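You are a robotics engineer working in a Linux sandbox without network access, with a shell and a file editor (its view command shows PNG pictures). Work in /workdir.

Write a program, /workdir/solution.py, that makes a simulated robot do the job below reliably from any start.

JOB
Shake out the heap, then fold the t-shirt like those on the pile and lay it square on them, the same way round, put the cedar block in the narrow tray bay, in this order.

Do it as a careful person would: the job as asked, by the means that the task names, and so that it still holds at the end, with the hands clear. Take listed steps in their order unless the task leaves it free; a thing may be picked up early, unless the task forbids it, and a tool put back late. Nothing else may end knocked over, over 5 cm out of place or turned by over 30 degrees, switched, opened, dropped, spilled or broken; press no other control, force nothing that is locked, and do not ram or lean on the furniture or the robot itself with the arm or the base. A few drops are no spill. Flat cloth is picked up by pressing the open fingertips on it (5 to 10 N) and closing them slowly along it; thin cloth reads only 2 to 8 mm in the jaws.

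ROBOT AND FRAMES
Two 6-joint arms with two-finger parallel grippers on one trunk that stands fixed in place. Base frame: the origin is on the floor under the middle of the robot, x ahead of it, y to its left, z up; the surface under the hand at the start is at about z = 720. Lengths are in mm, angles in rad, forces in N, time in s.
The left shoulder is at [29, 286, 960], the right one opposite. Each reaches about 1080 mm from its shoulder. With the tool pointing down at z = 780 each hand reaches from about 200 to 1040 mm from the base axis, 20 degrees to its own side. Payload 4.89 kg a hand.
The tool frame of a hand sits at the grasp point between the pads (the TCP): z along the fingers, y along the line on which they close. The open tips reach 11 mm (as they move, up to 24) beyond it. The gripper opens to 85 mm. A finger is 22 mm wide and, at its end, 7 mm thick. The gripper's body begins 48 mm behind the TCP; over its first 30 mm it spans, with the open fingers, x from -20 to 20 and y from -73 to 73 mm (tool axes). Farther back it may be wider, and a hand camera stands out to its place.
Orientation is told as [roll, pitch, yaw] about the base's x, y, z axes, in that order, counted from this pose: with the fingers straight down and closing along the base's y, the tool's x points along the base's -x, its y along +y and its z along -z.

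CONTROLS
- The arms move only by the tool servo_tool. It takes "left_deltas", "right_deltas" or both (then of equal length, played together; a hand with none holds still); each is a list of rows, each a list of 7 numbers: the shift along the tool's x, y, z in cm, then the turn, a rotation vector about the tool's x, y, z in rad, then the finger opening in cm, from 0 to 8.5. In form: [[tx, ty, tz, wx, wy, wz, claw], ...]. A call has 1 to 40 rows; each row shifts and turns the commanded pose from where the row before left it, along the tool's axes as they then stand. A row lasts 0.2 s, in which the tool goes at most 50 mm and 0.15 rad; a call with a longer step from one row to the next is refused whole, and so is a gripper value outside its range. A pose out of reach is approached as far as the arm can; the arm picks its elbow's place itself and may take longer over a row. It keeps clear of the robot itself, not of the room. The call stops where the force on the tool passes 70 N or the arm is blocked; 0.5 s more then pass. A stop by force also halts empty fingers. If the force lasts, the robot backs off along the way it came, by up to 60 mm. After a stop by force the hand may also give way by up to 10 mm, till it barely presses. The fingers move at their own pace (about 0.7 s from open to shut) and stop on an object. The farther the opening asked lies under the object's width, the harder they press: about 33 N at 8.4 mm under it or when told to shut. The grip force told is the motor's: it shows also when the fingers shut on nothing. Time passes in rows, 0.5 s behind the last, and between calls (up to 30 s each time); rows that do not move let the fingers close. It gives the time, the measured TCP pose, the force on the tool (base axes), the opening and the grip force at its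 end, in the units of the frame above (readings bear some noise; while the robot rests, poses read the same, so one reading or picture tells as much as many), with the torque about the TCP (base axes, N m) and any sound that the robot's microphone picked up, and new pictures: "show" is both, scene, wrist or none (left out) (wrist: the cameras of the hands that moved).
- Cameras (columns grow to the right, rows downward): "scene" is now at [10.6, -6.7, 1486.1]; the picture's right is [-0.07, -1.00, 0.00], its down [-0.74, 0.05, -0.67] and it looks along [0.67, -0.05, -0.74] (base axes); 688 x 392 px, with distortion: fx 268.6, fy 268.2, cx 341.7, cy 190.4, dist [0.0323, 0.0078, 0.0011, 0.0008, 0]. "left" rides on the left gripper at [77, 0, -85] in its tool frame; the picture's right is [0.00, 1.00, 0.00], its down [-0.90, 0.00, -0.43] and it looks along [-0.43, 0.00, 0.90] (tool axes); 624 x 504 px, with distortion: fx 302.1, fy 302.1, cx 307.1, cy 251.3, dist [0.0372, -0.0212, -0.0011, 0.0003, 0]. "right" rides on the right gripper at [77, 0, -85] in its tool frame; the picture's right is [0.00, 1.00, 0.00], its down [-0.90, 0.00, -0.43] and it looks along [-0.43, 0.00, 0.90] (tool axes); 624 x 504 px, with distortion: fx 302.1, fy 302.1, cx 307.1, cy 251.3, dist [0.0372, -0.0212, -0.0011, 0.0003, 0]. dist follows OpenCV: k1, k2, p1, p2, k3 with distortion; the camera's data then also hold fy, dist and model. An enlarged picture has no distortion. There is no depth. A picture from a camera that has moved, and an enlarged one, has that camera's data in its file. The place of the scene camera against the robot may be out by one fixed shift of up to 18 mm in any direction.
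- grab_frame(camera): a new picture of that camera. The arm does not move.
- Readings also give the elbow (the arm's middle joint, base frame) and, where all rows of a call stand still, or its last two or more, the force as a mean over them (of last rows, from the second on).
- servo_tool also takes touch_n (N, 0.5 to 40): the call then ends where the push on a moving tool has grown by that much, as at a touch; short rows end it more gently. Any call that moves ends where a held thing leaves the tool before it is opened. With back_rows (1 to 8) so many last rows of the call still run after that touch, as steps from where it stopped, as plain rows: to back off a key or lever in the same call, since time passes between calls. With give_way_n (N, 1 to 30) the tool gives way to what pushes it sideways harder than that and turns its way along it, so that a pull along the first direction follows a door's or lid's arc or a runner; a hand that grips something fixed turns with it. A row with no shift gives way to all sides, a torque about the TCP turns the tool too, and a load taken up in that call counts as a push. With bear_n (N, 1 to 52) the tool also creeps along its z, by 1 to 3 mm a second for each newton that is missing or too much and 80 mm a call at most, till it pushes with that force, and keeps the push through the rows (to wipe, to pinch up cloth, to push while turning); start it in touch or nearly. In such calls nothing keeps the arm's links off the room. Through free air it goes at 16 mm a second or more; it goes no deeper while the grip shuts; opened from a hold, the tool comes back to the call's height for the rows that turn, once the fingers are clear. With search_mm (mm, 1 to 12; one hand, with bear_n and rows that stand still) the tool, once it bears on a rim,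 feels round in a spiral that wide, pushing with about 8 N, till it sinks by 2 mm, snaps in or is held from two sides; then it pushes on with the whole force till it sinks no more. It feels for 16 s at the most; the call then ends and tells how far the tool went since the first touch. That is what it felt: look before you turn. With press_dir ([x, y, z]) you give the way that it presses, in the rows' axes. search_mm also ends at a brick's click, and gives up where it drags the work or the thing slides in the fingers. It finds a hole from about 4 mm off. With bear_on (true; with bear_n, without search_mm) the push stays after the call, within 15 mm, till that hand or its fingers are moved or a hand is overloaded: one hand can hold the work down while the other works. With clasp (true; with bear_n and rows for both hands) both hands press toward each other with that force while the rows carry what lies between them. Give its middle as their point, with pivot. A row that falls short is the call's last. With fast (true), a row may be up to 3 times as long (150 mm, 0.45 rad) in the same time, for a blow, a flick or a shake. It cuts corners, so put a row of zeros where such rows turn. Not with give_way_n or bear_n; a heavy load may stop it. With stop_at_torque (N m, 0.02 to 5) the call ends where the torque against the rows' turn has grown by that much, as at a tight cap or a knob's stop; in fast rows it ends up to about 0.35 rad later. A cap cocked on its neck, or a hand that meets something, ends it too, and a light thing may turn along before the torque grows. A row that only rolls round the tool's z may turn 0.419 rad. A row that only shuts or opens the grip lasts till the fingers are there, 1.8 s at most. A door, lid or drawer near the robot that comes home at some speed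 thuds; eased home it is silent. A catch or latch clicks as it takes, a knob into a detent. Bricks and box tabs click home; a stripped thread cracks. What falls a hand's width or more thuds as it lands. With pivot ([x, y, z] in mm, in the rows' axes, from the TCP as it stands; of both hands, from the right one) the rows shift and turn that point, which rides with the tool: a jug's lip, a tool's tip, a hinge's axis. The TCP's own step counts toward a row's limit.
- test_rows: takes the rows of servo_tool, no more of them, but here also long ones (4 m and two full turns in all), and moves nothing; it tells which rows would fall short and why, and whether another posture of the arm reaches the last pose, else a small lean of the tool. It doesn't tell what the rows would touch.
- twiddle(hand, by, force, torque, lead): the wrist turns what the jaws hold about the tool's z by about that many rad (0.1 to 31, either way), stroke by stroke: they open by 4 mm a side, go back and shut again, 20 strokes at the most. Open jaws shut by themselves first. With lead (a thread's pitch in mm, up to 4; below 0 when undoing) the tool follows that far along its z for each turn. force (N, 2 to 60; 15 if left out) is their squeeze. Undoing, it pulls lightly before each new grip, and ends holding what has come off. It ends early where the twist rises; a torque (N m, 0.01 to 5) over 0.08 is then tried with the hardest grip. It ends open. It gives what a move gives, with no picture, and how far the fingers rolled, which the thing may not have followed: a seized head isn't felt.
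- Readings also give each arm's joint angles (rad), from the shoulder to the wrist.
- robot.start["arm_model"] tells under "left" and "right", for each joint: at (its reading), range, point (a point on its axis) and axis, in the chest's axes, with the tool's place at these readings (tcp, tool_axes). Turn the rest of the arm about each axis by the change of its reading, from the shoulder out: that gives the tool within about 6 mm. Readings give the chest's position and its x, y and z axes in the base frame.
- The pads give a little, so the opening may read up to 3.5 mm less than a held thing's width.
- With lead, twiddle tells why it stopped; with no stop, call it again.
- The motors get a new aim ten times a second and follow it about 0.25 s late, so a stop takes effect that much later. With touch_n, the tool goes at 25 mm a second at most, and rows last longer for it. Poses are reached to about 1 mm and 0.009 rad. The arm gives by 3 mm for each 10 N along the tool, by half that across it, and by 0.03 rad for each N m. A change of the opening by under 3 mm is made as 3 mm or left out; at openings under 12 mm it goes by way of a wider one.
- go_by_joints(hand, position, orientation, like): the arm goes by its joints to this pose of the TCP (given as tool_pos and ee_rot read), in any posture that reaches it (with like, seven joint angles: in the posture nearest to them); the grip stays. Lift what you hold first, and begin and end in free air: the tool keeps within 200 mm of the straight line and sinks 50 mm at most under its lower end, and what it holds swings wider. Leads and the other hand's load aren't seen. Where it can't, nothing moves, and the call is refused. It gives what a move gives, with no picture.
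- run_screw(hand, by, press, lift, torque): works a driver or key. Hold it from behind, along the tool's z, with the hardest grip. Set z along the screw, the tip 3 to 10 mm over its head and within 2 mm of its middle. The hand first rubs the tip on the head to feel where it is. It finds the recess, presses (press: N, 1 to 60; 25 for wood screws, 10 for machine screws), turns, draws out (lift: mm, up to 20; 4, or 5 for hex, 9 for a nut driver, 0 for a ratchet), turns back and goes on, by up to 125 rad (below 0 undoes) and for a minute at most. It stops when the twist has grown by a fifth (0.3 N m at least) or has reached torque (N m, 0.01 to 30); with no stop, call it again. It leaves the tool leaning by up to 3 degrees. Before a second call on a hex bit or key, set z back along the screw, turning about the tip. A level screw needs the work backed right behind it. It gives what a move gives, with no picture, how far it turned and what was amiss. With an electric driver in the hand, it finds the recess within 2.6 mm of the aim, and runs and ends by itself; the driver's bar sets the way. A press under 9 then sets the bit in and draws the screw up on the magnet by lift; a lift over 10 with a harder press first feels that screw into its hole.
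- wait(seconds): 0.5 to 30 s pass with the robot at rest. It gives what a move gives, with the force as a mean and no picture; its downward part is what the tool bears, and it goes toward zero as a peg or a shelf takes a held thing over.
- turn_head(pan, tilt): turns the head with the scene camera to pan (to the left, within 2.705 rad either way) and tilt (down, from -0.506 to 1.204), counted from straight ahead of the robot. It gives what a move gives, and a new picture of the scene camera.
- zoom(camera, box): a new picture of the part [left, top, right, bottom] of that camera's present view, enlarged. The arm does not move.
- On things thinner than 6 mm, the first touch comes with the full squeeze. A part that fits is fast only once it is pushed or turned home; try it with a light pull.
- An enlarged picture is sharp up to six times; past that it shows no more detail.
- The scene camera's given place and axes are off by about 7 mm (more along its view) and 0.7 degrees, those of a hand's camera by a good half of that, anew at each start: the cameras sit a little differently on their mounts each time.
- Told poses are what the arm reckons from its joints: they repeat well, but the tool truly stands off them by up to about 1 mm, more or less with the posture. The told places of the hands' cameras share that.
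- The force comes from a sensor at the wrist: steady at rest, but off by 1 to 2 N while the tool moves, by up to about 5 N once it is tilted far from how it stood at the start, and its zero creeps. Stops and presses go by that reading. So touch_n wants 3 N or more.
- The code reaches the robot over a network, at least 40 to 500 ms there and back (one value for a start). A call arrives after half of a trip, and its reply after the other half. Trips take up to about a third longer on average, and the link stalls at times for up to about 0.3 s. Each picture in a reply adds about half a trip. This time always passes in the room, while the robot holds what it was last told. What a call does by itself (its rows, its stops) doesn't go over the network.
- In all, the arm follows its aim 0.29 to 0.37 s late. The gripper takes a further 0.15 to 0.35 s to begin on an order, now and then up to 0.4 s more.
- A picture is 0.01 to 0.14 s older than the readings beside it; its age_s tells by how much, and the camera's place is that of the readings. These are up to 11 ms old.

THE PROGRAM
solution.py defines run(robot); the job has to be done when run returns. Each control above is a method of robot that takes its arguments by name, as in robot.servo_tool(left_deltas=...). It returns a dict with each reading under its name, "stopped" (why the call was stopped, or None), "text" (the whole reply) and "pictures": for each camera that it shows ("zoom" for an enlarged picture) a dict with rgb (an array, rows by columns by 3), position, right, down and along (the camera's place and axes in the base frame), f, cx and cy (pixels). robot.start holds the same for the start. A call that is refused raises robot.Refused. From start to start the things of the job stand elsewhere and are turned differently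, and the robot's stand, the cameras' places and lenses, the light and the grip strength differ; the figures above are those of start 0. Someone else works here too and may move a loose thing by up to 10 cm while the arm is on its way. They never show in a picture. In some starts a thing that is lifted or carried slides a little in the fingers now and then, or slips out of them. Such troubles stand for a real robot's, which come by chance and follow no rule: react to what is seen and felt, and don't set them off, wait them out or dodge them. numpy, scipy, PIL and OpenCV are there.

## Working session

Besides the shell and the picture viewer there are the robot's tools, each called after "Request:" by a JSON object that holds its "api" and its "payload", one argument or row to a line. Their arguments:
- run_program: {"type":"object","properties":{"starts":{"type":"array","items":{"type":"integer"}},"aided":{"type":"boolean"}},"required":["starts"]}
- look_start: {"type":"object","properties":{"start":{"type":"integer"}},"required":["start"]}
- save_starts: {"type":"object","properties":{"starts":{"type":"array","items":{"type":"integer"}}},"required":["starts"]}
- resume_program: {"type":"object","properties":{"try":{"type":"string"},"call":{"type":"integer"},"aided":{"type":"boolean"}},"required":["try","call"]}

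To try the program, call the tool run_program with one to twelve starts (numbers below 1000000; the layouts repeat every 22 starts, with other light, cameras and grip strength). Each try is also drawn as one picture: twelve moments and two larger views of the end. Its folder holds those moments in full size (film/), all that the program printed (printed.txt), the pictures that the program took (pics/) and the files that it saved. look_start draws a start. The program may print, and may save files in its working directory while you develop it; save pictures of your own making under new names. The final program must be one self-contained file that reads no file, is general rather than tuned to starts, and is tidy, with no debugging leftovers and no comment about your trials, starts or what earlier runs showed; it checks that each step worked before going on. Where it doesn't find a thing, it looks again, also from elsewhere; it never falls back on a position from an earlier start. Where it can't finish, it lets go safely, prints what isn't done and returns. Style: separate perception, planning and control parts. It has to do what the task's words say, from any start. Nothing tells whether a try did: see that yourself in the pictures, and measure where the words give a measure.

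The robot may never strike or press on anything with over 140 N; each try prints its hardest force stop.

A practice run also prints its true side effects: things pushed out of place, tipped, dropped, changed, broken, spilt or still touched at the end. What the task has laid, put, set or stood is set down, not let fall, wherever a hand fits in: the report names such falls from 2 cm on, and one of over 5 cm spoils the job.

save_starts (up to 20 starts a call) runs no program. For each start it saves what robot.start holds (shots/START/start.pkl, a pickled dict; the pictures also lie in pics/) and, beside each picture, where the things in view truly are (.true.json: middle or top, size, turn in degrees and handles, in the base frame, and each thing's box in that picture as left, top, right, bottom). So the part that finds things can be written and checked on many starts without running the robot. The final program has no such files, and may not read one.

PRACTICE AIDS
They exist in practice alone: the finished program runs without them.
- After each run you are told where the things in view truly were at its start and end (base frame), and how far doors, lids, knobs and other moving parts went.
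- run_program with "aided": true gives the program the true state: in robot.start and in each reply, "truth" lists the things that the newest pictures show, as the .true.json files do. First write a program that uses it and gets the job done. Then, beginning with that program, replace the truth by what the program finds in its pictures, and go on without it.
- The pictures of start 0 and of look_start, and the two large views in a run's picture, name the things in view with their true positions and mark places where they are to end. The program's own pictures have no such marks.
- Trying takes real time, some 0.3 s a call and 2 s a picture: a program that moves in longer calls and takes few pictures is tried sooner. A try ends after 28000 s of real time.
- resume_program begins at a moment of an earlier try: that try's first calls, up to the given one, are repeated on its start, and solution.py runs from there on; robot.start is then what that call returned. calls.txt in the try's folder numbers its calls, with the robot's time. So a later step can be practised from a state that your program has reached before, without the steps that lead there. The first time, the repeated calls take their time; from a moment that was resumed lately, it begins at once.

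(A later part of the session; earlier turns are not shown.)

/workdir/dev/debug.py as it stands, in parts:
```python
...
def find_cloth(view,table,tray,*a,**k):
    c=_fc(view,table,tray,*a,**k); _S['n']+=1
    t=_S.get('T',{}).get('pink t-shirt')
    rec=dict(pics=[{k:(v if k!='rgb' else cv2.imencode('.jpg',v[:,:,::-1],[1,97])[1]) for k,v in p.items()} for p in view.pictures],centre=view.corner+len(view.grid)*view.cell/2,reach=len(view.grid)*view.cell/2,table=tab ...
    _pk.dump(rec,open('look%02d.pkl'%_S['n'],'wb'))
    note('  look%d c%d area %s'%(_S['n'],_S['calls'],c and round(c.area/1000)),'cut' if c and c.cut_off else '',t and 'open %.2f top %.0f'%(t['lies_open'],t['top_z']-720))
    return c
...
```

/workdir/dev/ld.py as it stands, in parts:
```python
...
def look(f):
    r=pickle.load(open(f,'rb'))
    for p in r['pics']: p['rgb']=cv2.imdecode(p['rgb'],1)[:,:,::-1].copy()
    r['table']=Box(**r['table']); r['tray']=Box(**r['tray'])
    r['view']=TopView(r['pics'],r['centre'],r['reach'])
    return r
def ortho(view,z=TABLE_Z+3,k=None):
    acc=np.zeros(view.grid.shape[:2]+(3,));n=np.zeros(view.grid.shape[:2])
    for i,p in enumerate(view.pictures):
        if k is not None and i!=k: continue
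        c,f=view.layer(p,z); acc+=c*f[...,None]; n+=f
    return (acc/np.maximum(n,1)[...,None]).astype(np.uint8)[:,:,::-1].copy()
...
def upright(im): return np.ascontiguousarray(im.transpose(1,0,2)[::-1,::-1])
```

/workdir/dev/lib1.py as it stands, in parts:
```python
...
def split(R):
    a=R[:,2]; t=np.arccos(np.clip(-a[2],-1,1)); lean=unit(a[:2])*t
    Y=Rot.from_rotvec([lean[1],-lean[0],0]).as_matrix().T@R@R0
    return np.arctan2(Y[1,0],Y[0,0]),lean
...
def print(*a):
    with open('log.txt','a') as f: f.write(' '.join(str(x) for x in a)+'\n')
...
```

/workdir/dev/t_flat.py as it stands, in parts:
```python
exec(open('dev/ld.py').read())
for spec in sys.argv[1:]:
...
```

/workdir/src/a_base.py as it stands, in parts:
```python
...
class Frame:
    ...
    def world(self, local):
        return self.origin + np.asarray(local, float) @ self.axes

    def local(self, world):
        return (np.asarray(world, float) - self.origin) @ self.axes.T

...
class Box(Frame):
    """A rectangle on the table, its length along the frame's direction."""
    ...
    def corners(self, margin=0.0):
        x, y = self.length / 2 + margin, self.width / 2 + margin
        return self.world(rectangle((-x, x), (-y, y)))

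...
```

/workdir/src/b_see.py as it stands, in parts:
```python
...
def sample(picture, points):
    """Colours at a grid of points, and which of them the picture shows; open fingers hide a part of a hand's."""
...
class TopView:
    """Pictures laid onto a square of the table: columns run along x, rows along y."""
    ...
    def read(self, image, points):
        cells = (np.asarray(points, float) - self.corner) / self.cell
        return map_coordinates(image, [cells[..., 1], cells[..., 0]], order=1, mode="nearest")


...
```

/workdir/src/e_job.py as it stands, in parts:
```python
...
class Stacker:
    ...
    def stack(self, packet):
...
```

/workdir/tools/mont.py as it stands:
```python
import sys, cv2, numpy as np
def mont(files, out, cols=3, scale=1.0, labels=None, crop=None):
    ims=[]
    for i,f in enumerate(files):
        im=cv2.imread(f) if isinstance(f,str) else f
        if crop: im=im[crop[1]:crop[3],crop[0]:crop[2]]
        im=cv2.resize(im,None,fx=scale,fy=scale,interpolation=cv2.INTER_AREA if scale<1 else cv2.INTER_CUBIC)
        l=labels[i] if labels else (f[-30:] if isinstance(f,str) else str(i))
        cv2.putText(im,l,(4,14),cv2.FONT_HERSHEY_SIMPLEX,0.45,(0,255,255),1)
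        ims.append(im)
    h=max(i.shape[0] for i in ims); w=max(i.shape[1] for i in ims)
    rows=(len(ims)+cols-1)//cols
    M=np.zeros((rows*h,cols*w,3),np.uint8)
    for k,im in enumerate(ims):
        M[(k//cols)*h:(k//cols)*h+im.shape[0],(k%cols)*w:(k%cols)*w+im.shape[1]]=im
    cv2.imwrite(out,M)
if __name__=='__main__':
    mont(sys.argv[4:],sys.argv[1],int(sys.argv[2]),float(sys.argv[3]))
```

Request:
{"api": "run_program", "payload": {
  "starts": [0,1,2,3,4,5,6,8,13,16,18,20],
  "aided": true
}}

```text
start 0: the program ran to its end; ended at 416 s after 171 calls; force stops 0; side effects: none; picture: runs/013_start0/film.png
truly, at the start (base frame, mm): pink t-shirt middle [695.0, 29.0, 755.0], its own corners (two of the hem, then the upper outer ends) [[700.0, 110.0, 722.0], [718.0, 34.0, 721.0], [597.0, 12.0, 721.0], [768.0, 90.0, 723.0]], the middle of its top edge [642.0, -62.0, 721.0], 17% lying open; cedar block middle [540.0, 277.0, 731.0], turned -103.0 degrees; narrow tray bay top [566.0, -317.0, 724.0], turned -112.0 degrees; folded pink t-shirt middle [724.0, -376.0, 755.0], turned -111.0 degrees; white clothes tray middle [699.0, -370.0, 728.0], turned -112.0 degrees
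truly, at the end (base frame, mm): pink t-shirt middle [897.0, 30.0, 731.0], its own corners (two of the hem, then the upper outer ends) [[949.0, -215.0, 726.0], [750.0, -51.0, 722.0], [876.0, 299.0, 729.0], [898.0, -134.0, 722.0]], the middle of its top edge [878.0, 144.0, 722.0], 35% lying open; cedar block middle [540.0, 279.0, 731.0], turned -103.0 degrees; narrow tray bay top [566.0, -317.0, 724.0], turned -112.0 degrees; folded pink t-shirt middle [724.0, -376.0, 755.0], turned -111.0 degrees; folded black t-shirt middle [729.0, -382.0, 734.0], turned -112.0 degrees; white clothes tray middle [699.0, -370.0, 728.0], turned -112.0 degrees

start 1: the program ran to its end; ended at 394 s after 173 calls; force stops 0; side effects: none; picture: runs/013_start1/film.png
truly, at the start (base frame, mm): pink t-shirt middle [718.0, 52.0, 755.0], its own corners (two of the hem, then the upper outer ends) [[665.0, 112.0, 722.0], [731.0, 72.0, 721.0], [661.0, -29.0, 721.0], [727.0, 147.0, 723.0]], the middle of its top edge [745.0, -50.0, 721.0], 17% lying open; cedar block middle [428.0, 141.0, 731.0], turned -16.0 degrees; narrow tray bay top [870.0, -337.0, 724.0], turned -50.0 degrees
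truly, at the end (base frame, mm): pink t-shirt middle [623.0, 176.0, 731.0], its own corners (two of the hem, then the upper outer ends) [[565.0, 367.0, 722.0], [879.0, 310.0, 730.0], [593.0, 337.0, 721.0], [518.0, -23.0, 722.0]], the middle of its top edge [569.0, 89.0, 722.0], 45% lying open; cedar block middle [428.0, 141.0, 731.0], turned -16.0 degrees; narrow tray bay top [875.0, -337.0, 724.0], turned -50.0 degrees

start 2: the program ran to its end; ended at 374 s after 190 calls; force stops 0; side effects: none; picture: runs/013_start2/film.png
truly, at the start (base frame, mm): pink t-shirt middle [775.0, 147.0, 755.0], its own corners (two of the hem, then the upper outer ends) [[770.0, 66.0, 722.0], [752.0, 142.0, 721.0], [873.0, 164.0, 721.0], [702.0, 86.0, 723.0]], the middle of its top edge [828.0, 238.0, 721.0], 17% lying open; cedar block middle [645.0, 402.0, 731.0], turned -89.0 degrees; narrow tray bay top [649.0, -405.0, 724.0], turned -91.0 degrees; folded pink t-shirt middle [818.0, -404.0, 755.0], turned -90.0 degrees; white clothes tray middle [793.0, -407.0, 728.0], turned -91.0 degrees; folded black t-shirt middle [824.0, -408.0, 734.0], turned -92.0 degrees
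truly, at the end (base frame, mm): pink t-shirt middle [804.0, -397.0, 779.0], its own corners (two of the hem, then the upper outer ends) [[905.0, -310.0, 784.0], [878.0, -489.0, 772.0], [871.0, -469.0, 782.0], [826.0, -419.0, 778.0]], the middle of its top edge [930.0, -377.0, 767.0], 30% lying open; cedar block middle [653.0, -402.0, 735.0], turned -91.0 degrees; narrow tray bay top [649.0, -403.0, 724.0], turned -91.0 degrees

start 3: the program ran to its end; ended at 392 s after 172 calls; force stops 0; side effects: none; picture: runs/013_start3/film.png
truly, at the start (base frame, mm): pink t-shirt middle [795.0, 129.0, 755.0], its own corners (two of the hem, then the upper outer ends) [[800.0, 210.0, 722.0], [818.0, 134.0, 721.0], [697.0, 112.0, 721.0], [868.0, 190.0, 723.0]], the middle of its top edge [742.0, 38.0, 721.0], 17% lying open; cedar block middle [642.0, 394.0, 731.0], turned -75.0 degrees; narrow tray bay top [681.0, -364.0, 724.0], turned -66.0 degrees; folded pink t-shirt middle [834.0, -292.0, 755.0], turned -66.0 degrees; white clothes tray middle [812.0, -306.0, 728.0], turned -66.0 degrees; folded black t-shirt middle [842.0, -293.0, 734.0], turned -67.0 degrees
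truly, at the end (base frame, mm): pink t-shirt middle [895.0, 99.0, 727.0], its own corners (two of the hem, then the upper outer ends) [[716.0, 264.0, 740.0], [1014.0, 377.0, 733.0], [785.0, 110.0, 734.0], [763.0, -76.0, 727.0]], the middle of its top edge [971.0, -105.0, 739.0], 59% lying open; cedar block middle [642.0, 394.0, 731.0], turned -75.0 degrees; narrow tray bay top [681.0, -364.0, 724.0], turned -66.0 degrees; folded pink t-shirt middle [834.0, -292.0, 755.0], turned -66.0 degrees; folded black t-shirt middle [842.0, -293.0, 734.0], turned -67.0 degrees; white clothes tray middle [812.0, -306.0, 728.0], turned -66.0 degrees

start 4: the program ran to its end; ended at 287 s after 141 calls; force stops 0; side effects: none; picture: runs/013_start4/film.png
truly, at the start (base frame, mm): pink t-shirt middle [656.0, 15.0, 755.0], its own corners (two of the hem, then the upper outer ends) [[710.0, -45.0, 722.0], [644.0, -4.0, 721.0], [714.0, 97.0, 721.0], [648.0, -79.0, 723.0]], the middle of its top edge [629.0, 117.0, 721.0], 17% lying open; cedar block middle [392.0, 63.0, 731.0], turned -57.0 degrees; narrow tray bay top [934.0, -423.0, 724.0], turned -56.0 degrees
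truly, at the end (base frame, mm): pink t-shirt middle [723.0, 154.0, 746.0], its own corners (two of the hem, then the upper outer ends) [[806.0, -24.0, 732.0], [763.0, 138.0, 724.0], [753.0, 195.0, 761.0], [650.0, 49.0, 728.0]], the middle of its top edge [748.0, 126.0, 722.0], 25% lying open; cedar block middle [378.0, 66.0, 731.0], turned -69.0 degrees; narrow tray bay top [934.0, -420.0, 724.0], turned -56.0 degrees; folded pink t-shirt middle [1072.0, -322.0, 755.0], turned -55.0 degrees; folded black t-shirt middle [1085.0, -327.0, 734.0], turned -56.0 degrees; white clothes tray middle [1053.0, -339.0, 728.0], turned -56.0 degrees

start 5: the program ran to its end; ended at 212 s after 102 calls; force stops 0; side effects: none; picture: runs/013_start5/film.png
truly, at the start (base frame, mm): pink t-shirt middle [645.0, 79.0, 755.0], its own corners (two of the hem, then the upper outer ends) [[650.0, 160.0, 722.0], [668.0, 84.0, 721.0], [547.0, 62.0, 721.0], [718.0, 140.0, 723.0]], the middle of its top edge [592.0, -12.0, 721.0], 17% lying open; cedar block middle [503.0, 328.0, 731.0], turned -110.0 degrees; narrow tray bay top [505.0, -324.0, 724.0], turned -112.0 degrees; folded pink t-shirt middle [663.0, -384.0, 755.0], turned -112.0 degrees; white clothes tray middle [638.0, -378.0, 728.0], turned -112.0 degrees; folded black t-shirt middle [667.0, -390.0, 734.0], turned -113.0 degrees
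truly, at the end (base frame, mm): pink t-shirt middle [749.0, 70.0, 734.0], its own corners (two of the hem, then the upper outer ends) [[882.0, 38.0, 726.0], [827.0, 159.0, 735.0], [769.0, 135.0, 738.0], [766.0, 39.0, 734.0]], the middle of its top edge [880.0, 60.0, 722.0], 27% lying open; cedar block middle [503.0, 328.0, 731.0], turned -110.0 degrees; narrow tray bay top [505.0, -324.0, 724.0], turned -112.0 degrees; folded pink t-shirt middle [663.0, -384.0, 755.0], turned -112.0 degrees; folded black t-shirt middle [667.0, -390.0, 734.0], turned -113.0 degrees; white clothes tray middle [638.0, -378.0, 728.0], turned -112.0 degrees

start 6: the program ran to its end; ended at 422 s after 203 calls; force stops 0; side effects: none; picture: runs/013_start6/film.png
truly, at the start (base frame, mm): pink t-shirt middle [683.0, 88.0, 755.0], its own corners (two of the hem, then the upper outer ends) [[629.0, 148.0, 722.0], [696.0, 107.0, 721.0], [625.0, 6.0, 721.0], [692.0, 182.0, 723.0]], the middle of its top edge [710.0, -14.0, 721.0], 17% lying open; cedar block middle [422.0, 153.0, 731.0], turned -31.0 degrees; narrow tray bay top [905.0, -363.0, 724.0], turned -40.0 degrees
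truly, at the end (base frame, mm): pink t-shirt middle [1011.0, -232.0, 781.0], its own corners (two of the hem, then the upper outer ends) [[1007.0, -89.0, 771.0], [1143.0, -189.0, 775.0], [1064.0, -237.0, 792.0], [975.0, -179.0, 776.0]], the middle of its top edge [1080.0, -140.0, 768.0], 26% lying open; cedar block middle [906.0, -362.0, 735.0], turned -39.0 degrees; narrow tray bay top [906.0, -364.0, 724.0], turned -39.0 degrees

start 8: the program ran to its end; ended at 300 s after 142 calls; force stops 0; side effects: none; picture: runs/013_start8/film.png
truly, at the start (base frame, mm): pink t-shirt middle [745.0, 79.0, 755.0], its own corners (two of the hem, then the upper outer ends) [[750.0, 160.0, 722.0], [768.0, 84.0, 721.0], [647.0, 62.0, 721.0], [818.0, 140.0, 723.0]], the middle of its top edge [692.0, -12.0, 721.0], 17% lying open; cedar block middle [616.0, 349.0, 731.0], turned -87.0 degrees; narrow tray bay top [586.0, -313.0, 724.0], turned -98.0 degrees; folded pink t-shirt middle [754.0, -332.0, 755.0], turned -97.0 degrees; folded black t-shirt middle [759.0, -342.0, 734.0], turned -98.0 degrees; white clothes tray middle [728.0, -332.0, 728.0], turned -98.0 degrees
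truly, at the end (base frame, mm): pink t-shirt middle [726.0, 100.0, 736.0], its own corners (two of the hem, then the upper outer ends) [[849.0, 36.0, 741.0], [838.0, 197.0, 745.0], [705.0, 133.0, 747.0], [740.0, 74.0, 744.0]], the middle of its top edge [853.0, 110.0, 722.0], 28% lying open; cedar block middle [616.0, 349.0, 731.0], turned -87.0 degrees; narrow tray bay top [586.0, -313.0, 724.0], turned -98.0 degrees; folded pink t-shirt middle [754.0, -332.0, 755.0], turned -97.0 degrees; white clothes tray middle [728.0, -332.0, 728.0], turned -98.0 degrees; folded black t-shirt middle [759.0, -342.0, 734.0], turned -98.0 degrees

start 13: the program ran to its end; ended at 377 s after 163 calls; force stops 0; side effects: none; picture: runs/013_start13/film.png
truly, at the start (base frame, mm): pink t-shirt middle [683.0, 17.0, 755.0], its own corners (two of the hem, then the upper outer ends) [[629.0, 77.0, 722.0], [696.0, 36.0, 721.0], [625.0, -64.0, 721.0], [692.0, 111.0, 723.0]], the middle of its top edge [710.0, -85.0, 721.0], 17% lying open; cedar block middle [441.0, 79.0, 731.0], turned -33.0 degrees; narrow tray bay top [904.0, -387.0, 724.0], turned -59.0 degrees
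truly, at the end (base frame, mm): pink t-shirt middle [735.0, 33.0, 725.0], its own corners (two of the hem, then the upper outer ends) [[538.0, 252.0, 723.0], [831.0, 130.0, 737.0], [1024.0, -21.0, 721.0], [511.0, -128.0, 731.0]], the middle of its top edge [781.0, -161.0, 722.0], 82% lying open; cedar block middle [441.0, 79.0, 731.0], turned -33.0 degrees; narrow tray bay top [920.0, -408.0, 724.0], turned -56.0 degrees

start 16: the program ran to its end; ended at 298 s after 137 calls; force stops 0; side effects: none; picture: runs/013_start16/film.png
truly, at the start (base frame, mm): pink t-shirt middle [725.0, 97.0, 755.0], its own corners (two of the hem, then the upper outer ends) [[720.0, 16.0, 722.0], [702.0, 92.0, 721.0], [823.0, 114.0, 721.0], [652.0, 36.0, 723.0]], the middle of its top edge [778.0, 188.0, 721.0], 17% lying open; cedar block middle [600.0, 364.0, 731.0], turned -89.0 degrees; narrow tray bay top [617.0, -360.0, 724.0], turned -86.0 degrees; folded pink t-shirt middle [785.0, -345.0, 755.0], turned -86.0 degrees; white clothes tray middle [760.0, -350.0, 728.0], turned -86.0 degrees; folded black t-shirt middle [795.0, -345.0, 734.0], turned -87.0 degrees
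truly, at the end (base frame, mm): pink t-shirt middle [755.0, 120.0, 725.0], its own corners (two of the hem, then the upper outer ends) [[552.0, -90.0, 722.0], [582.0, 242.0, 721.0], [848.0, 285.0, 721.0], [882.0, -42.0, 725.0]], the middle of its top edge [967.0, 151.0, 722.0], 85% lying open; cedar block middle [600.0, 364.0, 731.0], turned -89.0 degrees; narrow tray bay top [617.0, -360.0, 724.0], turned -86.0 degrees; white clothes tray middle [760.0, -350.0, 728.0], turned -86.0 degrees; folded pink t-shirt middle [785.0, -345.0, 755.0], turned -86.0 degrees; folded black t-shirt middle [795.0, -345.0, 734.0], turned -87.0 degrees

start 18: the program ran to its end; ended at 361 s after 150 calls; force stops 0; side effects: none; picture: runs/013_start18/film.png
truly, at the start (base frame, mm): pink t-shirt middle [795.0, 129.0, 755.0], its own corners (two of the hem, then the upper outer ends) [[800.0, 210.0, 722.0], [818.0, 134.0, 721.0], [697.0, 112.0, 721.0], [868.0, 190.0, 723.0]], the middle of its top edge [742.0, 38.0, 721.0], 17% lying open; cedar block middle [622.0, 400.0, 731.0], turned -106.0 degrees; narrow tray bay top [638.0, -345.0, 724.0], turned -76.0 degrees; folded pink t-shirt middle [801.0, -300.0, 755.0], turned -75.0 degrees; white clothes tray middle [778.0, -310.0, 728.0], turned -76.0 degrees; folded black t-shirt middle [811.0, -297.0, 734.0], turned -77.0 degrees
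truly, at the end (base frame, mm): pink t-shirt middle [766.0, 164.0, 725.0], its own corners (two of the hem, then the upper outer ends) [[566.0, -39.0, 722.0], [605.0, 309.0, 721.0], [893.0, 349.0, 744.0], [876.0, -27.0, 721.0]], the middle of its top edge [980.0, 184.0, 722.0], 85% lying open; cedar block middle [622.0, 400.0, 731.0], turned -106.0 degrees; narrow tray bay top [638.0, -345.0, 724.0], turned -76.0 degrees; white clothes tray middle [778.0, -310.0, 728.0], turned -76.0 degrees; folded pink t-shirt middle [801.0, -300.0, 755.0], turned -75.0 degrees; folded black t-shirt middle [811.0, -297.0, 734.0], turned -77.0 degrees

start 20: the program ran to its end; ended at 313 s after 146 calls; force stops 0; side effects: none; picture: runs/013_start20/film.png
truly, at the start (base frame, mm): pink t-shirt middle [842.0, -203.0, 755.0], its own corners (two of the hem, then the upper outer ends) [[761.0, -197.0, 722.0], [838.0, -180.0, 721.0], [856.0, -302.0, 721.0], [783.0, -129.0, 723.0]], the middle of its top edge [933.0, -258.0, 722.0], 17% lying open; cedar block middle [521.0, 281.0, 731.0], turned -106.0 degrees; narrow tray bay top [529.0, -479.0, 724.0], turned -100.0 degrees; folded pink t-shirt middle [696.0, -505.0, 755.0], turned -100.0 degrees; white clothes tray middle [670.0, -504.0, 728.0], turned -100.0 degrees; folded black t-shirt middle [701.0, -518.0, 734.0], turned -101.0 degrees
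truly, at the end (base frame, mm): pink t-shirt middle [710.0, 48.0, 725.0], its own corners (two of the hem, then the upper outer ends) [[505.0, -159.0, 722.0], [807.0, -226.0, 722.0], [998.0, 109.0, 727.0], [504.0, 236.0, 723.0]], the middle of its top edge [754.0, 245.0, 722.0], 91% lying open; cedar block middle [513.0, 289.0, 731.0], turned -104.0 degrees; narrow tray bay top [529.0, -479.0, 724.0], turned -100.0 degrees; white clothes tray middle [670.0, -504.0, 728.0], turned -100.0 degrees; folded pink t-shirt middle [696.0, -505.0, 755.0], turned -100.0 degrees; folded black t-shirt middle [701.0, -518.0, 734.0], turned -101.0 degrees
```

```bash
cd /workdir; cat > dev/brief.py <<'E'
import sys,glob,re
for d in sorted(glob.glob(f'runs/{sys.argv[1]}_start*'),key=lambda d:int(re.findall(r'start(\d+)',d)[0])):
    n=re.findall(r'start(\d+)',d)[0]
    if len(sys.argv)>2 and n not in sys.argv[2:]: continue
    out=[]
    for l in open(glob.glob(d+'/**/log.txt',recursive=True)[0]):
        l=l.strip(); w=l.split()
        if not w: continue
        if w[0]=='>': out.append({'take_heap':'HEAP','take_tip':'TIP','take_tail':'TAIL','lay_pair':'PAIR','lay_by_hem':'HEM','change_hands':'CHG','fold_side':'SIDE','fold_across':'CROSS','slide_tray':'TRAY','lay':'LAY','put_down':'PUT','slide':'SLIDE','take':'BLK'}.get(w[1],''))
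        elif w[0].startswith('look'): out.append(f"[{w[0][4:]}:a{w[3]}]")
        elif w[0]=='flat': out.append('f'+w[1][1:4]+('P' if w[-1]=='True' else ''))
        elif w[0]=='creased': out.append('c'+w[1][1:4])
        elif w[0]=='span': out.append('s'+w[1])
        elif w[0]=='flaw': out.append('flaw'+w[1])
        elif w[0] in('strip','packet'): out.append(w[0]+' '+' '.join(w[-3:]))
        elif w[0]=='print': out.append('pt'+w[-1][0])
        elif w[0] in('cal','pile','pinch','tray','trip','down','block','variant') or w[0].startswith('top'): pass
        else: out.append('<'+l[:110]+'>')
    print(n+':',' '.join(x for x in out if x))
E
python3 dev/brief.py 013
```

```text
0: [1:a28] f4.5 HEAP TAIL [2:a33] TAIL [3:a69] PAIR s569 [4:a107] f.41 c.07 PAIR s376 [5:a135] f.56 c.39 TIP TAIL [6:a54] PAIR s540 [7:a107] f.43 c.10 PAIR s406 [8:a144] f.36P c.32 TIP TAIL [9:a60] PAIR s533 [10:a104] f.53 c.09 HEM s338 ptF CHG [11:a84] s325 [12:a134] f.60 c.44 TIP TAIL [13:a67] PAIR s533 PUT <not done: the shirt could not be spread flat> <end c171 t416 r2703>
1: [1:a29] f3.8 HEAP TAIL [2:a41] TAIL [3:a64] PAIR s546 [4:a92] f.25 c.18 PAIR s389 [5:a160] f.16P c.11 HEM s328 ptF CHG [6:a80] s351 [7:a155] f.24 flaw92 c.17 HEM s357 ptF CHG <spreading goes on after: a hand fell short of its pose> PUT [8:a54] f.61 TIP <spreading goes on after: a hand fell short of its pose> PUT [9:a53] f.74 TIP TAIL [10:a64] PAIR s462 [11:a86] f.47 c.28 TIP TAIL [12:a54] PAIR s388 PUT <not done: the shirt could not be spread flat> <end c173 t394 r2989>
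2: [1:a28] f4.4 HEAP TAIL [2:a50] TAIL [3:a74] PAIR s569 [4:a116] f.13P c.05 PAIR s396 [5:a161] f.13P c.10 HEM s328 ptF CHG [6:a81] s340 [7:a164] f.12 flaw10 flaw10 SLIDE [8:a166] f.12 flaw15 SIDE [9:a137] SIDE [10:a98] strip 495x229 fill 0.86 CROSS [11:a51] packet 246x232 fill 0.89 TRAY LAY TRAY BLK BLK <end c190 t374 r2354>
3: [1:a27] f4.8 HEAP TAIL [2:a40] <spreading goes on after: the end of the shirt could not be pinched> PUT [3:a32] f2.1 HEAP TAIL [4:a60] TAIL [5:a65] PAIR s500 [6:a63] f.00 c.09 TIP TAIL [7:a40] PAIR s449 [8:a11] f6.6 c5.2 HEAP <spreading goes on after: the fingers found no hold on the heap> PUT [9:a49] f.10 TIP TAIL [10:a63] PAIR s520 [11:a56] f.58 c.45 TIP TAIL [12:a38] PAIR s337 [13:a66] f.03 c.09 TIP TAIL [14:a64] PAIR s556 PUT <not done: the shirt could not be spread flat> <end c172 t392 r2832>
4: [1:a28] f4.1 HEAP TAIL [2:a46] TAIL [3:a65] PAIR s530 [4:a125] f.82 c.05 HEM s333 ptF CHG [5:a95] s321 [6:a167] f.08 flaw9 flaw9 SIDE [7:a132] SIDE [8:a94] strip 488x205 fill 0.93 CROSS [9:a47] packet 242x207 fill 0.93 TRAY LAY PUT TRAY <not done: what was held slipped out of the fingers> <end c141 t287 r1888>
5: [1:a28] f4.0 HEAP TAIL [2:a42] TAIL [3:a60] PAIR s491 [4:a96] f.92 c.15 PAIR s510 [5:a141] f.51 c.04 HEM s324 ptT [6:a167] f.13 flaw12 flaw12 SIDE [7:a132] SIDE [8:a93] strip 483x204 fill 0.94 CROSS PUT <not done: what was held slipped out of the fingers> <end c102 t212 r1660>
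6: [1:a28] f4.1 HEAP TAIL [2:a52] TAIL [3:a57] PAIR s558 [4:a116] f.20 c.07 PAIR s385 [5:a132] f.65 c.49 TIP TAIL [6:a77] PAIR s560 [7:a120] f.07P c.07 PAIR s534 [8:a126] f.80 c.07 HEM s318 ptT [9:a157] f.19 flaw29 c.16 HEM s332 ptT [10:a161] f.14 flaw22 flaw22 SIDE [11:a123] SIDE [12:a86] strip 479x198 fill 0.90 CROSS [13:a41] packet 235x191 fill 0.92 TRAY LAY TRAY BLK <end c203 t422 r2707>
8: [1:a28] f4.1 HEAP TAIL [2:a43] TAIL [3:a49] PAIR s487 [4:a102] f.66 c.14 HEM s271 [5:a148] f.36P c.36 HEM s271 [6:a159] f.20P c.20 HEM s287 ptF CHG [7:a92] s294 [8:a156] f.19 flaw22 flaw22 SIDE [9:a131] SIDE [10:a96] strip 501x224 fill 0.86 CROSS [11:a50] packet 245x230 fill 0.88 TRAY PUT <not done: a hand fell short of its pose> <end c142 t300 r1867>
13: [1:a28] f4.2 HEAP TAIL [2:a44] TAIL [3:a73] PAIR s569 [4:a113] f.24 c.05 TIP TAIL [5:a73] PAIR s538 [6:a77] f.07 c.56 TIP TAIL [7:a91] PAIR s569 [8:a115] f.18P c.06 PAIR s372 [9:a142] f.37P c.27 TIP TAIL [10:a58] PAIR s493 [11:a89] f.24 c.13 TIP TAIL [12:a62] PAIR s569 [13:a115] f.18 c.05 PAIR s393 PUT <not done: the shirt could not be spread flat> <end c163 t377 r2592>
16: [1:a28] f4.2 HEAP TAIL [2:a54] TAIL [3:a88] PAIR s540 [4:a122] f.07P c.08 PAIR s555 [5:a128] f.74 c.06 HEM s341 ptT [6:a163] f.12 flaw21 c.10 HEM s342 ptT [7:a160] f.15 flaw29 c.12 HEM s341 ptT [8:a159] f.18 flaw36 c.11 HEM s339 ptT [9:a158] f.18 flaw39 c.10 HEM s340 ptT PUT <not done: the shirt could not be spread flat> <end c137 t298 r1922>
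18: [1:a28] f4.4 HEAP TAIL [2:a42] TAIL [3:a70] PAIR s529 [4:a103] f.63 c.17 PAIR s529 [5:a130] f.72 c.04 HEM s333 ptF CHG [6:a90] s351 [7:a156] f.18 flaw37 c.12 PAIR s489 [8:a139] f.55 c.10 HEM s348 ptT [9:a161] f.15 flaw29 c.11 HEM s339 ptT [10:a159] f.18 flaw36 c.12 HEM s344 ptT PUT <not done: the shirt could not be spread flat> <end c150 t361 r2505>
20: [1:a29] f3.5 HEAP TAIL [2:a43] TAIL [3:a67] PAIR s496 [4:a97] f.81 c.14 PAIR s416 [5:a144] f.38 c.25 TIP TAIL [6:a71] PAIR s529 [7:a95] f.03 c.19 TIP TAIL [8:a62] PAIR s570 [9:a113] f.27 c.06 PAIR s388 [10:a146] f.37P c.31 PAIR s385 [11:a166] f.14P c.14 PAIR s396 PUT <not done: the shirt could not be spread flat> <end c146 t313 r2583>
```

```bash
cd /workdir; ls runs/013_start2 runs/013_start2/pics | head -70 | tr '\n' ' '; for n in 2 6 4; do echo == $n; sed -n '/> stack/,$p' runs/013_start$n/log.txt | cut -c1-260; done; python3 tools/mont.py v/a.png 4 0.55 $(for n in 2 6; do ls runs/013_start$n/pics/*zoom.png | tail -4; done)
```

```text
runs/013_start2: calls.txt film film.png log.txt look01.pkl look02.pkl look03.pkl look04.pkl look05.pkl look06.pkl look07.pkl look08.pkl look09.pkl look10.pkl look11.pkl moves.txt pics place.pkl printed.txt solution.py top01.pkl top02.pkl  runs/013_start2/pics: 000_left.json 000_left.png 000_right.json 000_right.png 000_scene.json 000_scene.png 002_left.json 002_left.png 003_right.json 003_right.png 006_left.json 006_left.png 007_right.json 007_right.png 009_left.json 009_left.png 010_right.json 010_right.png 013_right.json 013_right.png 014_scene.json 014_scene.png 017_left.json 017_left.png 018_right.json 018_right.png 029_right.json 029_right.png 044_left.json 044_left.png 061_left.json 061_left.png 062_right.json 062_right.png 079_left.json 079_left.png 080_right.json 080_right.png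 090_scene.json 090_scene.png 091_zoom.json 091_zoom.png 097_left.json 097_left.png 098_right.json == 2
> stack c125 t253 r1700
  tray [ 793. -406.] a-1 350x245 pile [ 816. -403.] a1 233x209 [818.0, -404.0, 755.0]
  trip ['[ 793. -406.] a-1 350x245', '[ 673. -301.] a-153 350x245'] 1.57
> slide_tray c127 t256 r1710
  tray [ 674. -301.] a-153 350x245 pile [ 653. -315.] a-152 236x209 [653.0, -317.0, 755.0]
> lay c136 t282
  pinch {'l': (23.6, [669.0, 113.0], 0.0), 'r': (25.3, [667.0, -43.0], 0.0)}
  down {'l': (array([-109.,  -78.]), 802, array([-0., -0.])), 'r': (array([-109.,   79.]), 802, array([-0.,  0.]))}
  top1 tray [ 679. -299.] a-153 350x245 pile [ 658. -312.] a-152 236x209 shirt {'centre': [673.0, -314.0, 780.0], 'corners': [[713.0, -175.0, 781.0], [533.0, -284.0, 768.0], [620.0, -469.0, 783.0], [818.0, -357.0, 780.0]], 'top_z': 812.0, 'own_corners': [[625.
> return_tray c156 t314 r2168
> slide_tray c156 t314 r2168
  top2 tray [ 793. -405.] a-1 350x245 pile [ 817. -403.] a-1 236x209 shirt {'centre': [804.0, -397.0, 779.0], 'corners': [[925.0, -286.0, 782.0], [697.0, -289.0, 778.0], [701.0, -500.0, 781.0], [914.0, -490.0, 768.0]], 'top_z': 812.0, 'own_corners': [[905.0, -
  block [644. 403.] a90 68x28 {'centre': [645.0, 402.0, 731.0], 'size': [70.0, 30.0, 22.0], 'yaw': -89.0, 'tilt': 0, 'foot_top_z': [720.0, 742.0]}
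> take c167 t336 r2289
> pass_on c172 t342 r2298
> set_down c173 t345 r2303
  block [673. 209.] a90 68x28 {'centre': [674.0, 208.0, 731.0], 'size': [70.0, 30.0, 22.0], 'yaw': -89.0, 'tilt': 0, 'foot_top_z': [720.0, 742.0]}
> take c178 t352 r2317
> carry_to_bay c183 t359 r2327
> set_down c184 t364 r2338
  block [ 656. -400.] a90 70x34 {'centre': [653.0, -402.0, 735.0], 'size': [70.0, 30.0, 22.0], 'yaw': -91.0, 'tilt': 0, 'foot_top_z': [724.0, 746.0]}
end c190 t374 r2354
== 6
> stack c154 t325 r2322
  tray [ 998. -255.] a50 350x245 pile [1012. -237.] a52 234x209 [1011.0, -232.0, 755.0]
  trip ['[ 998. -255.] a50 350x245', '[ 765. -190.] a130 350x245', '[ 701. -127.] a178 350x245'] -1.57
> slide_tray c156 t328 r2331
  tray [ 702. -128.] a178 350x245 pile [ 676. -128.] a-180 234x207 [676.0, -129.0, 755.0]
> lay c165 t351
  pinch {'l': (7.2, [658.0, 226.0], 0.0), 'r': (5.0, [637.0, 71.0], 0.0)}
  down {'l': (array([-103.,  -81.]), 800, array([-0.21, -0.  ])), 'r': (array([-104.,   79.]), 800, array([-0.21,  0.  ]))}
  top1 tray [ 702. -128.] a178 350x245 pile [ 677. -128.] a-180 234x207 shirt {'centre': [677.0, -127.0, 781.0], 'corners': [[575.0, -28.0, 776.0], [586.0, -240.0, 776.0], [768.0, -229.0, 772.0], [779.0, -32.0, 791.0]], 'top_z': 806.0, 'own_corners': [[566.0, 
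> return_tray c180 t375 r2637
> slide_tray c180 t375 r2637
  top2 tray [ 996. -254.] a51 350x245 pile [1011. -233.] a-307 234x207 shirt {'centre': [1010.0, -232.0, 781.0], 'corners': [[1012.0, -87.0, 764.0], [875.0, -244.0, 772.0], [1026.0, -371.0, 791.0], [1152.0, -210.0, 776.0]], 'top_z': 806.0, 'own_corners': [[100
  block [395. 159.] a143 67x26 {'centre': [396.0, 160.0, 731.0], 'size': [70.0, 30.0, 22.0], 'yaw': -36.0, 'tilt': 0, 'foot_top_z': [720.0, 742.0]}
> take c191 t399 r2680
> carry_to_bay c196 t405 r2688
> set_down c197 t411 r2695
  block [ 905. -364.] a141 67x27 {'centre': [906.0, -362.0, 735.0], 'size': [70.0, 30.0, 22.0], 'yaw': -39.0, 'tilt': 0, 'foot_top_z': [724.0, 746.0]}
end c203 t422 r2707
== 4
> stack c105 t208 r1500
  tray [1054. -343.] a34 350x245 pile [1071. -330.] a35 234x209 [1072.0, -327.0, 755.0]
  trip ['[1054. -343.] a34 350x245', '[ 672. -153.] a186 350x245'] -1.57
> slide_tray c107 t212 r1513
  tray [ 673. -151.] a-173 350x245 pile [ 648. -156.] a-172 234x209 [646.0, -158.0, 755.0]
> lay c116 t237
  pinch {'l': (37.7, [642.0, 200.0], 0.0), 'r': (32.6, [644.0, 44.0], 0.0)}
> put_down c126 t253 r1694
> return_tray c132 t266 r1827
> slide_tray c132 t266 r1827
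  top1 tray [1054. -337.] a34 350x245 pile [1073. -321.] a35 234x209 shirt {'centre': [723.0, 154.0, 746.0], 'corners': [[724.0, 302.0, 741.0], [603.0, 63.0, 740.0], [806.0, -24.0, 732.0], [801.0, 231.0, 744.0]], 'top_z': 792.0, 'own_corners': [[806.0, -24.0, 
not done: what was held slipped out of the fingers
end c141 t287 r1888
```

View /workdir/v/a.png

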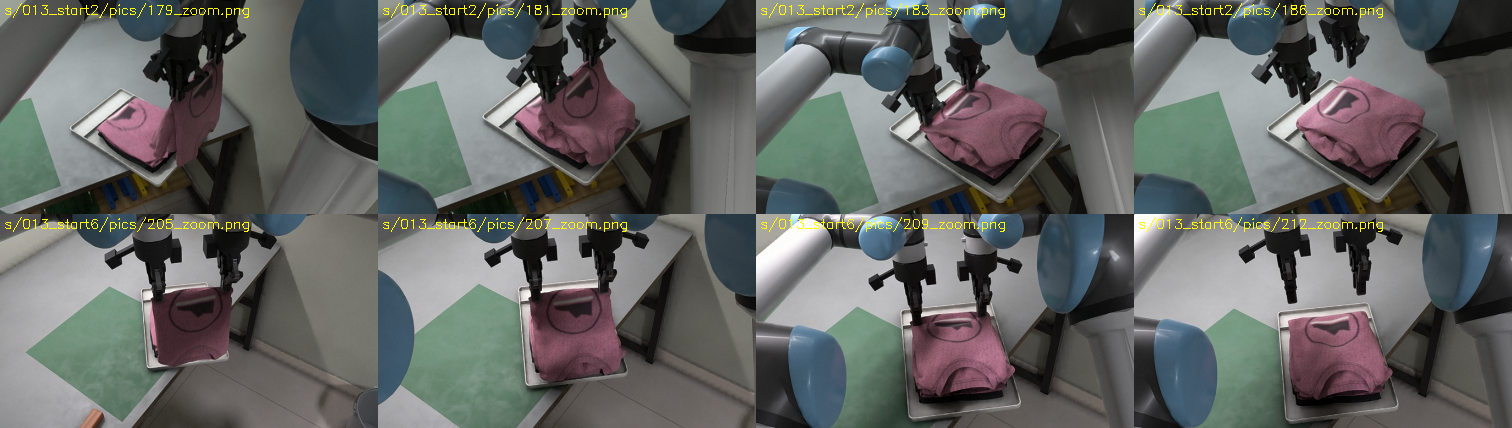

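```bash
cd /workdir; cat > dev/tops.py <<'E'
exec(open('dev/ld.py').read())
ims=[];labs=[]
for a in sys.argv[2:]:
    d,k=a.split(':'); r=look(glob.glob(f'runs/{d.replace("_","_start")}/top{int(k):02d}.pkl')[0]); pile=Box(**r['pile']); T=r['truth']
    g=np.arange(-190,190,1.0); U,V=np.meshgrid(-g,-g,indexing='ij'); W=pile.world(np.dstack([U,V]))
    im=sample(r['pics'][0],np.dstack([W,np.full(U.shape,780.)]))[0][:,:,::-1].copy()
    def px(p): l=pile.local(np.array(p)[...,:2]); return np.round(np.stack([190-l[...,1],190-l[...,0]],-1)).astype(np.int32)
    cv2.polylines(im,[px(replace(pile,length=244,width=215).corners())],True,(0,255,255),1)
    t=T.get('pink t-shirt')
    if t:
        cv2.polylines(im,[px(t['corners'])],True,(0,255,0),1)
        for q in t['own_corners']: cv2.circle(im,tuple(px(q).tolist()),3,(255,0,0),-1)
        print(a,'centre',pile.local(t['centre'][:2]).round(),'corners',pile.local(np.array(t['corners'])[:,:2]).round().tolist(),{k:v for k,v in t.items() if k not in('centre','corners','own_corners','name','box')})
    ims.append(im); labs.append(a)
mont(ims,'v/l.png',int(sys.argv[1]),1.0,labs)
E
python3 dev/tops.py 4 013_2:1 013_2:2 013_6:1 013_6:2
```

```text
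013_2:1 centre [-12.   8.] corners [[-113.0, -96.0], [97.0, -83.0], [107.0, 121.0], [-120.0, 114.0]] {'top_z': 812.0, 'lies_open': 0.3, 'neck': [572.0, -391.0, 767.0]}
013_2:2 centre [-14.   6.] corners [[106.0, 118.0], [-122.0, 113.0], [-115.0, -98.0], [98.0, -86.0]] {'top_z': 812.0, 'lies_open': 0.3, 'neck': [930.0, -377.0, 767.0]}
013_6:1 centre [-0. -1.] corners [[102.0, -100.0], [91.0, 112.0], [-91.0, 101.0], [-102.0, -96.0]] {'top_z': 806.0, 'lies_open': 0.27, 'neck': [562.0, -127.0, 768.0]}
013_6:2 centre [-0.  2.] corners [[117.0, 87.0], [-91.0, 102.0], [-101.0, -95.0], [103.0, -98.0]] {'top_z': 806.0, 'lies_open': 0.26, 'neck': [1080.0, -140.0, 768.0]}
```

View /workdir/v/l.png

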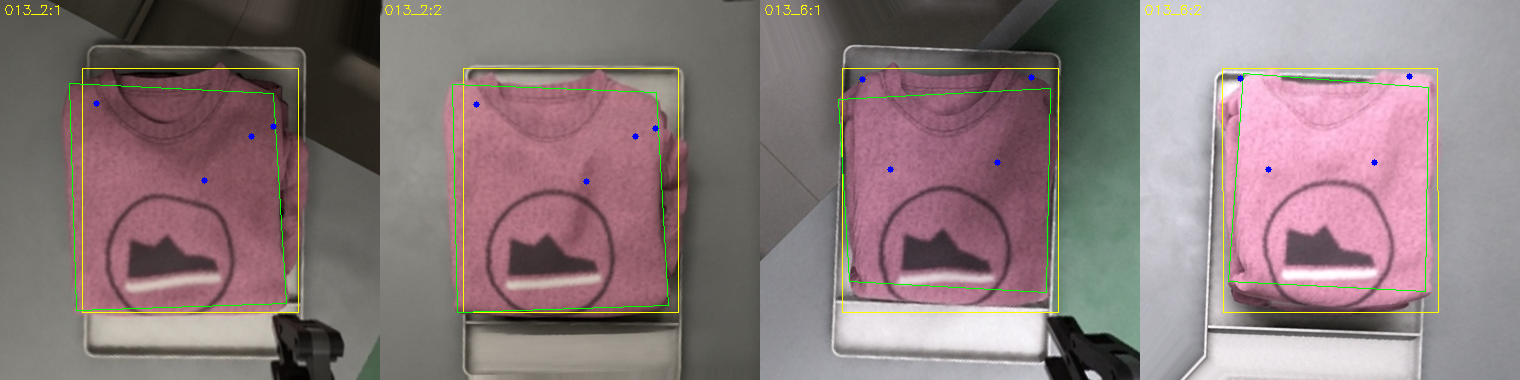

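```bash
cd /workdir; cat > dev/seq.py <<'E'
# usage: seq.py cols radius scale run_start:n,n ...   looks with fits and pinches drawn
exec(open('dev/ld.py').read())
import re
ims=[];labs=[]; R=float(sys.argv[2]); px=float(sys.argv[3])
for a in sys.argv[4:]:
    d,ks=a.split(':'); D=f'runs/{d.replace("_","_start")}'; log=open(D+'/log.txt').read()
    for k in map(int,ks.split(',')):
        r=look(f'{D}/look{k:02d}.pkl'); c=find_cloth(r['view'],r['table'],r['tray'])
        v=TopView(r['pics'],c.centre if c else r['centre'],R,2*R/px); im=ortho(v,k=0 if len(r['pics'])==1 else None)
        def dot(q,col,rad=3,t=1): cv2.circle(im,tuple(((np.array(q[:2])-v.corner)/v.cell).astype(int).tolist()),rad,col,t)
        part=log.split(f'look{k} ')[1].split('  look')[0]
        for x,y in re.findall(r'\[(-?[\d.]+), (-?[\d.]+)\], [\d.]+\)',part.split('pinch')[1].split('\n')[0] if 'pinch' in part else ''): dot((float(x),float(y)),(0,255,0),6)
        t=r['truth']
        if t and 'own_corners' in t:
            for i,q in enumerate(t['own_corners']): dot(q,(255,0,0) if i<2 else (0,200,255),3,-1)
            dot(t['neck'],(255,255,255),3,-1)
        ims.append(upright(im)); labs.append(f"{d}:{k} a{c and round(c.area/1000)}")
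mont(ims,'v/l.png',int(sys.argv[1]),1.0,labs)
E
python3 dev/seq.py 6 380 300 013_0:4,5,7,8,10,12 013_13:4,8,9,11,13,6 013_20:4,5,7,9,10,11 013_6:4,5,7,8,9,10
```

```text
(no output)
```

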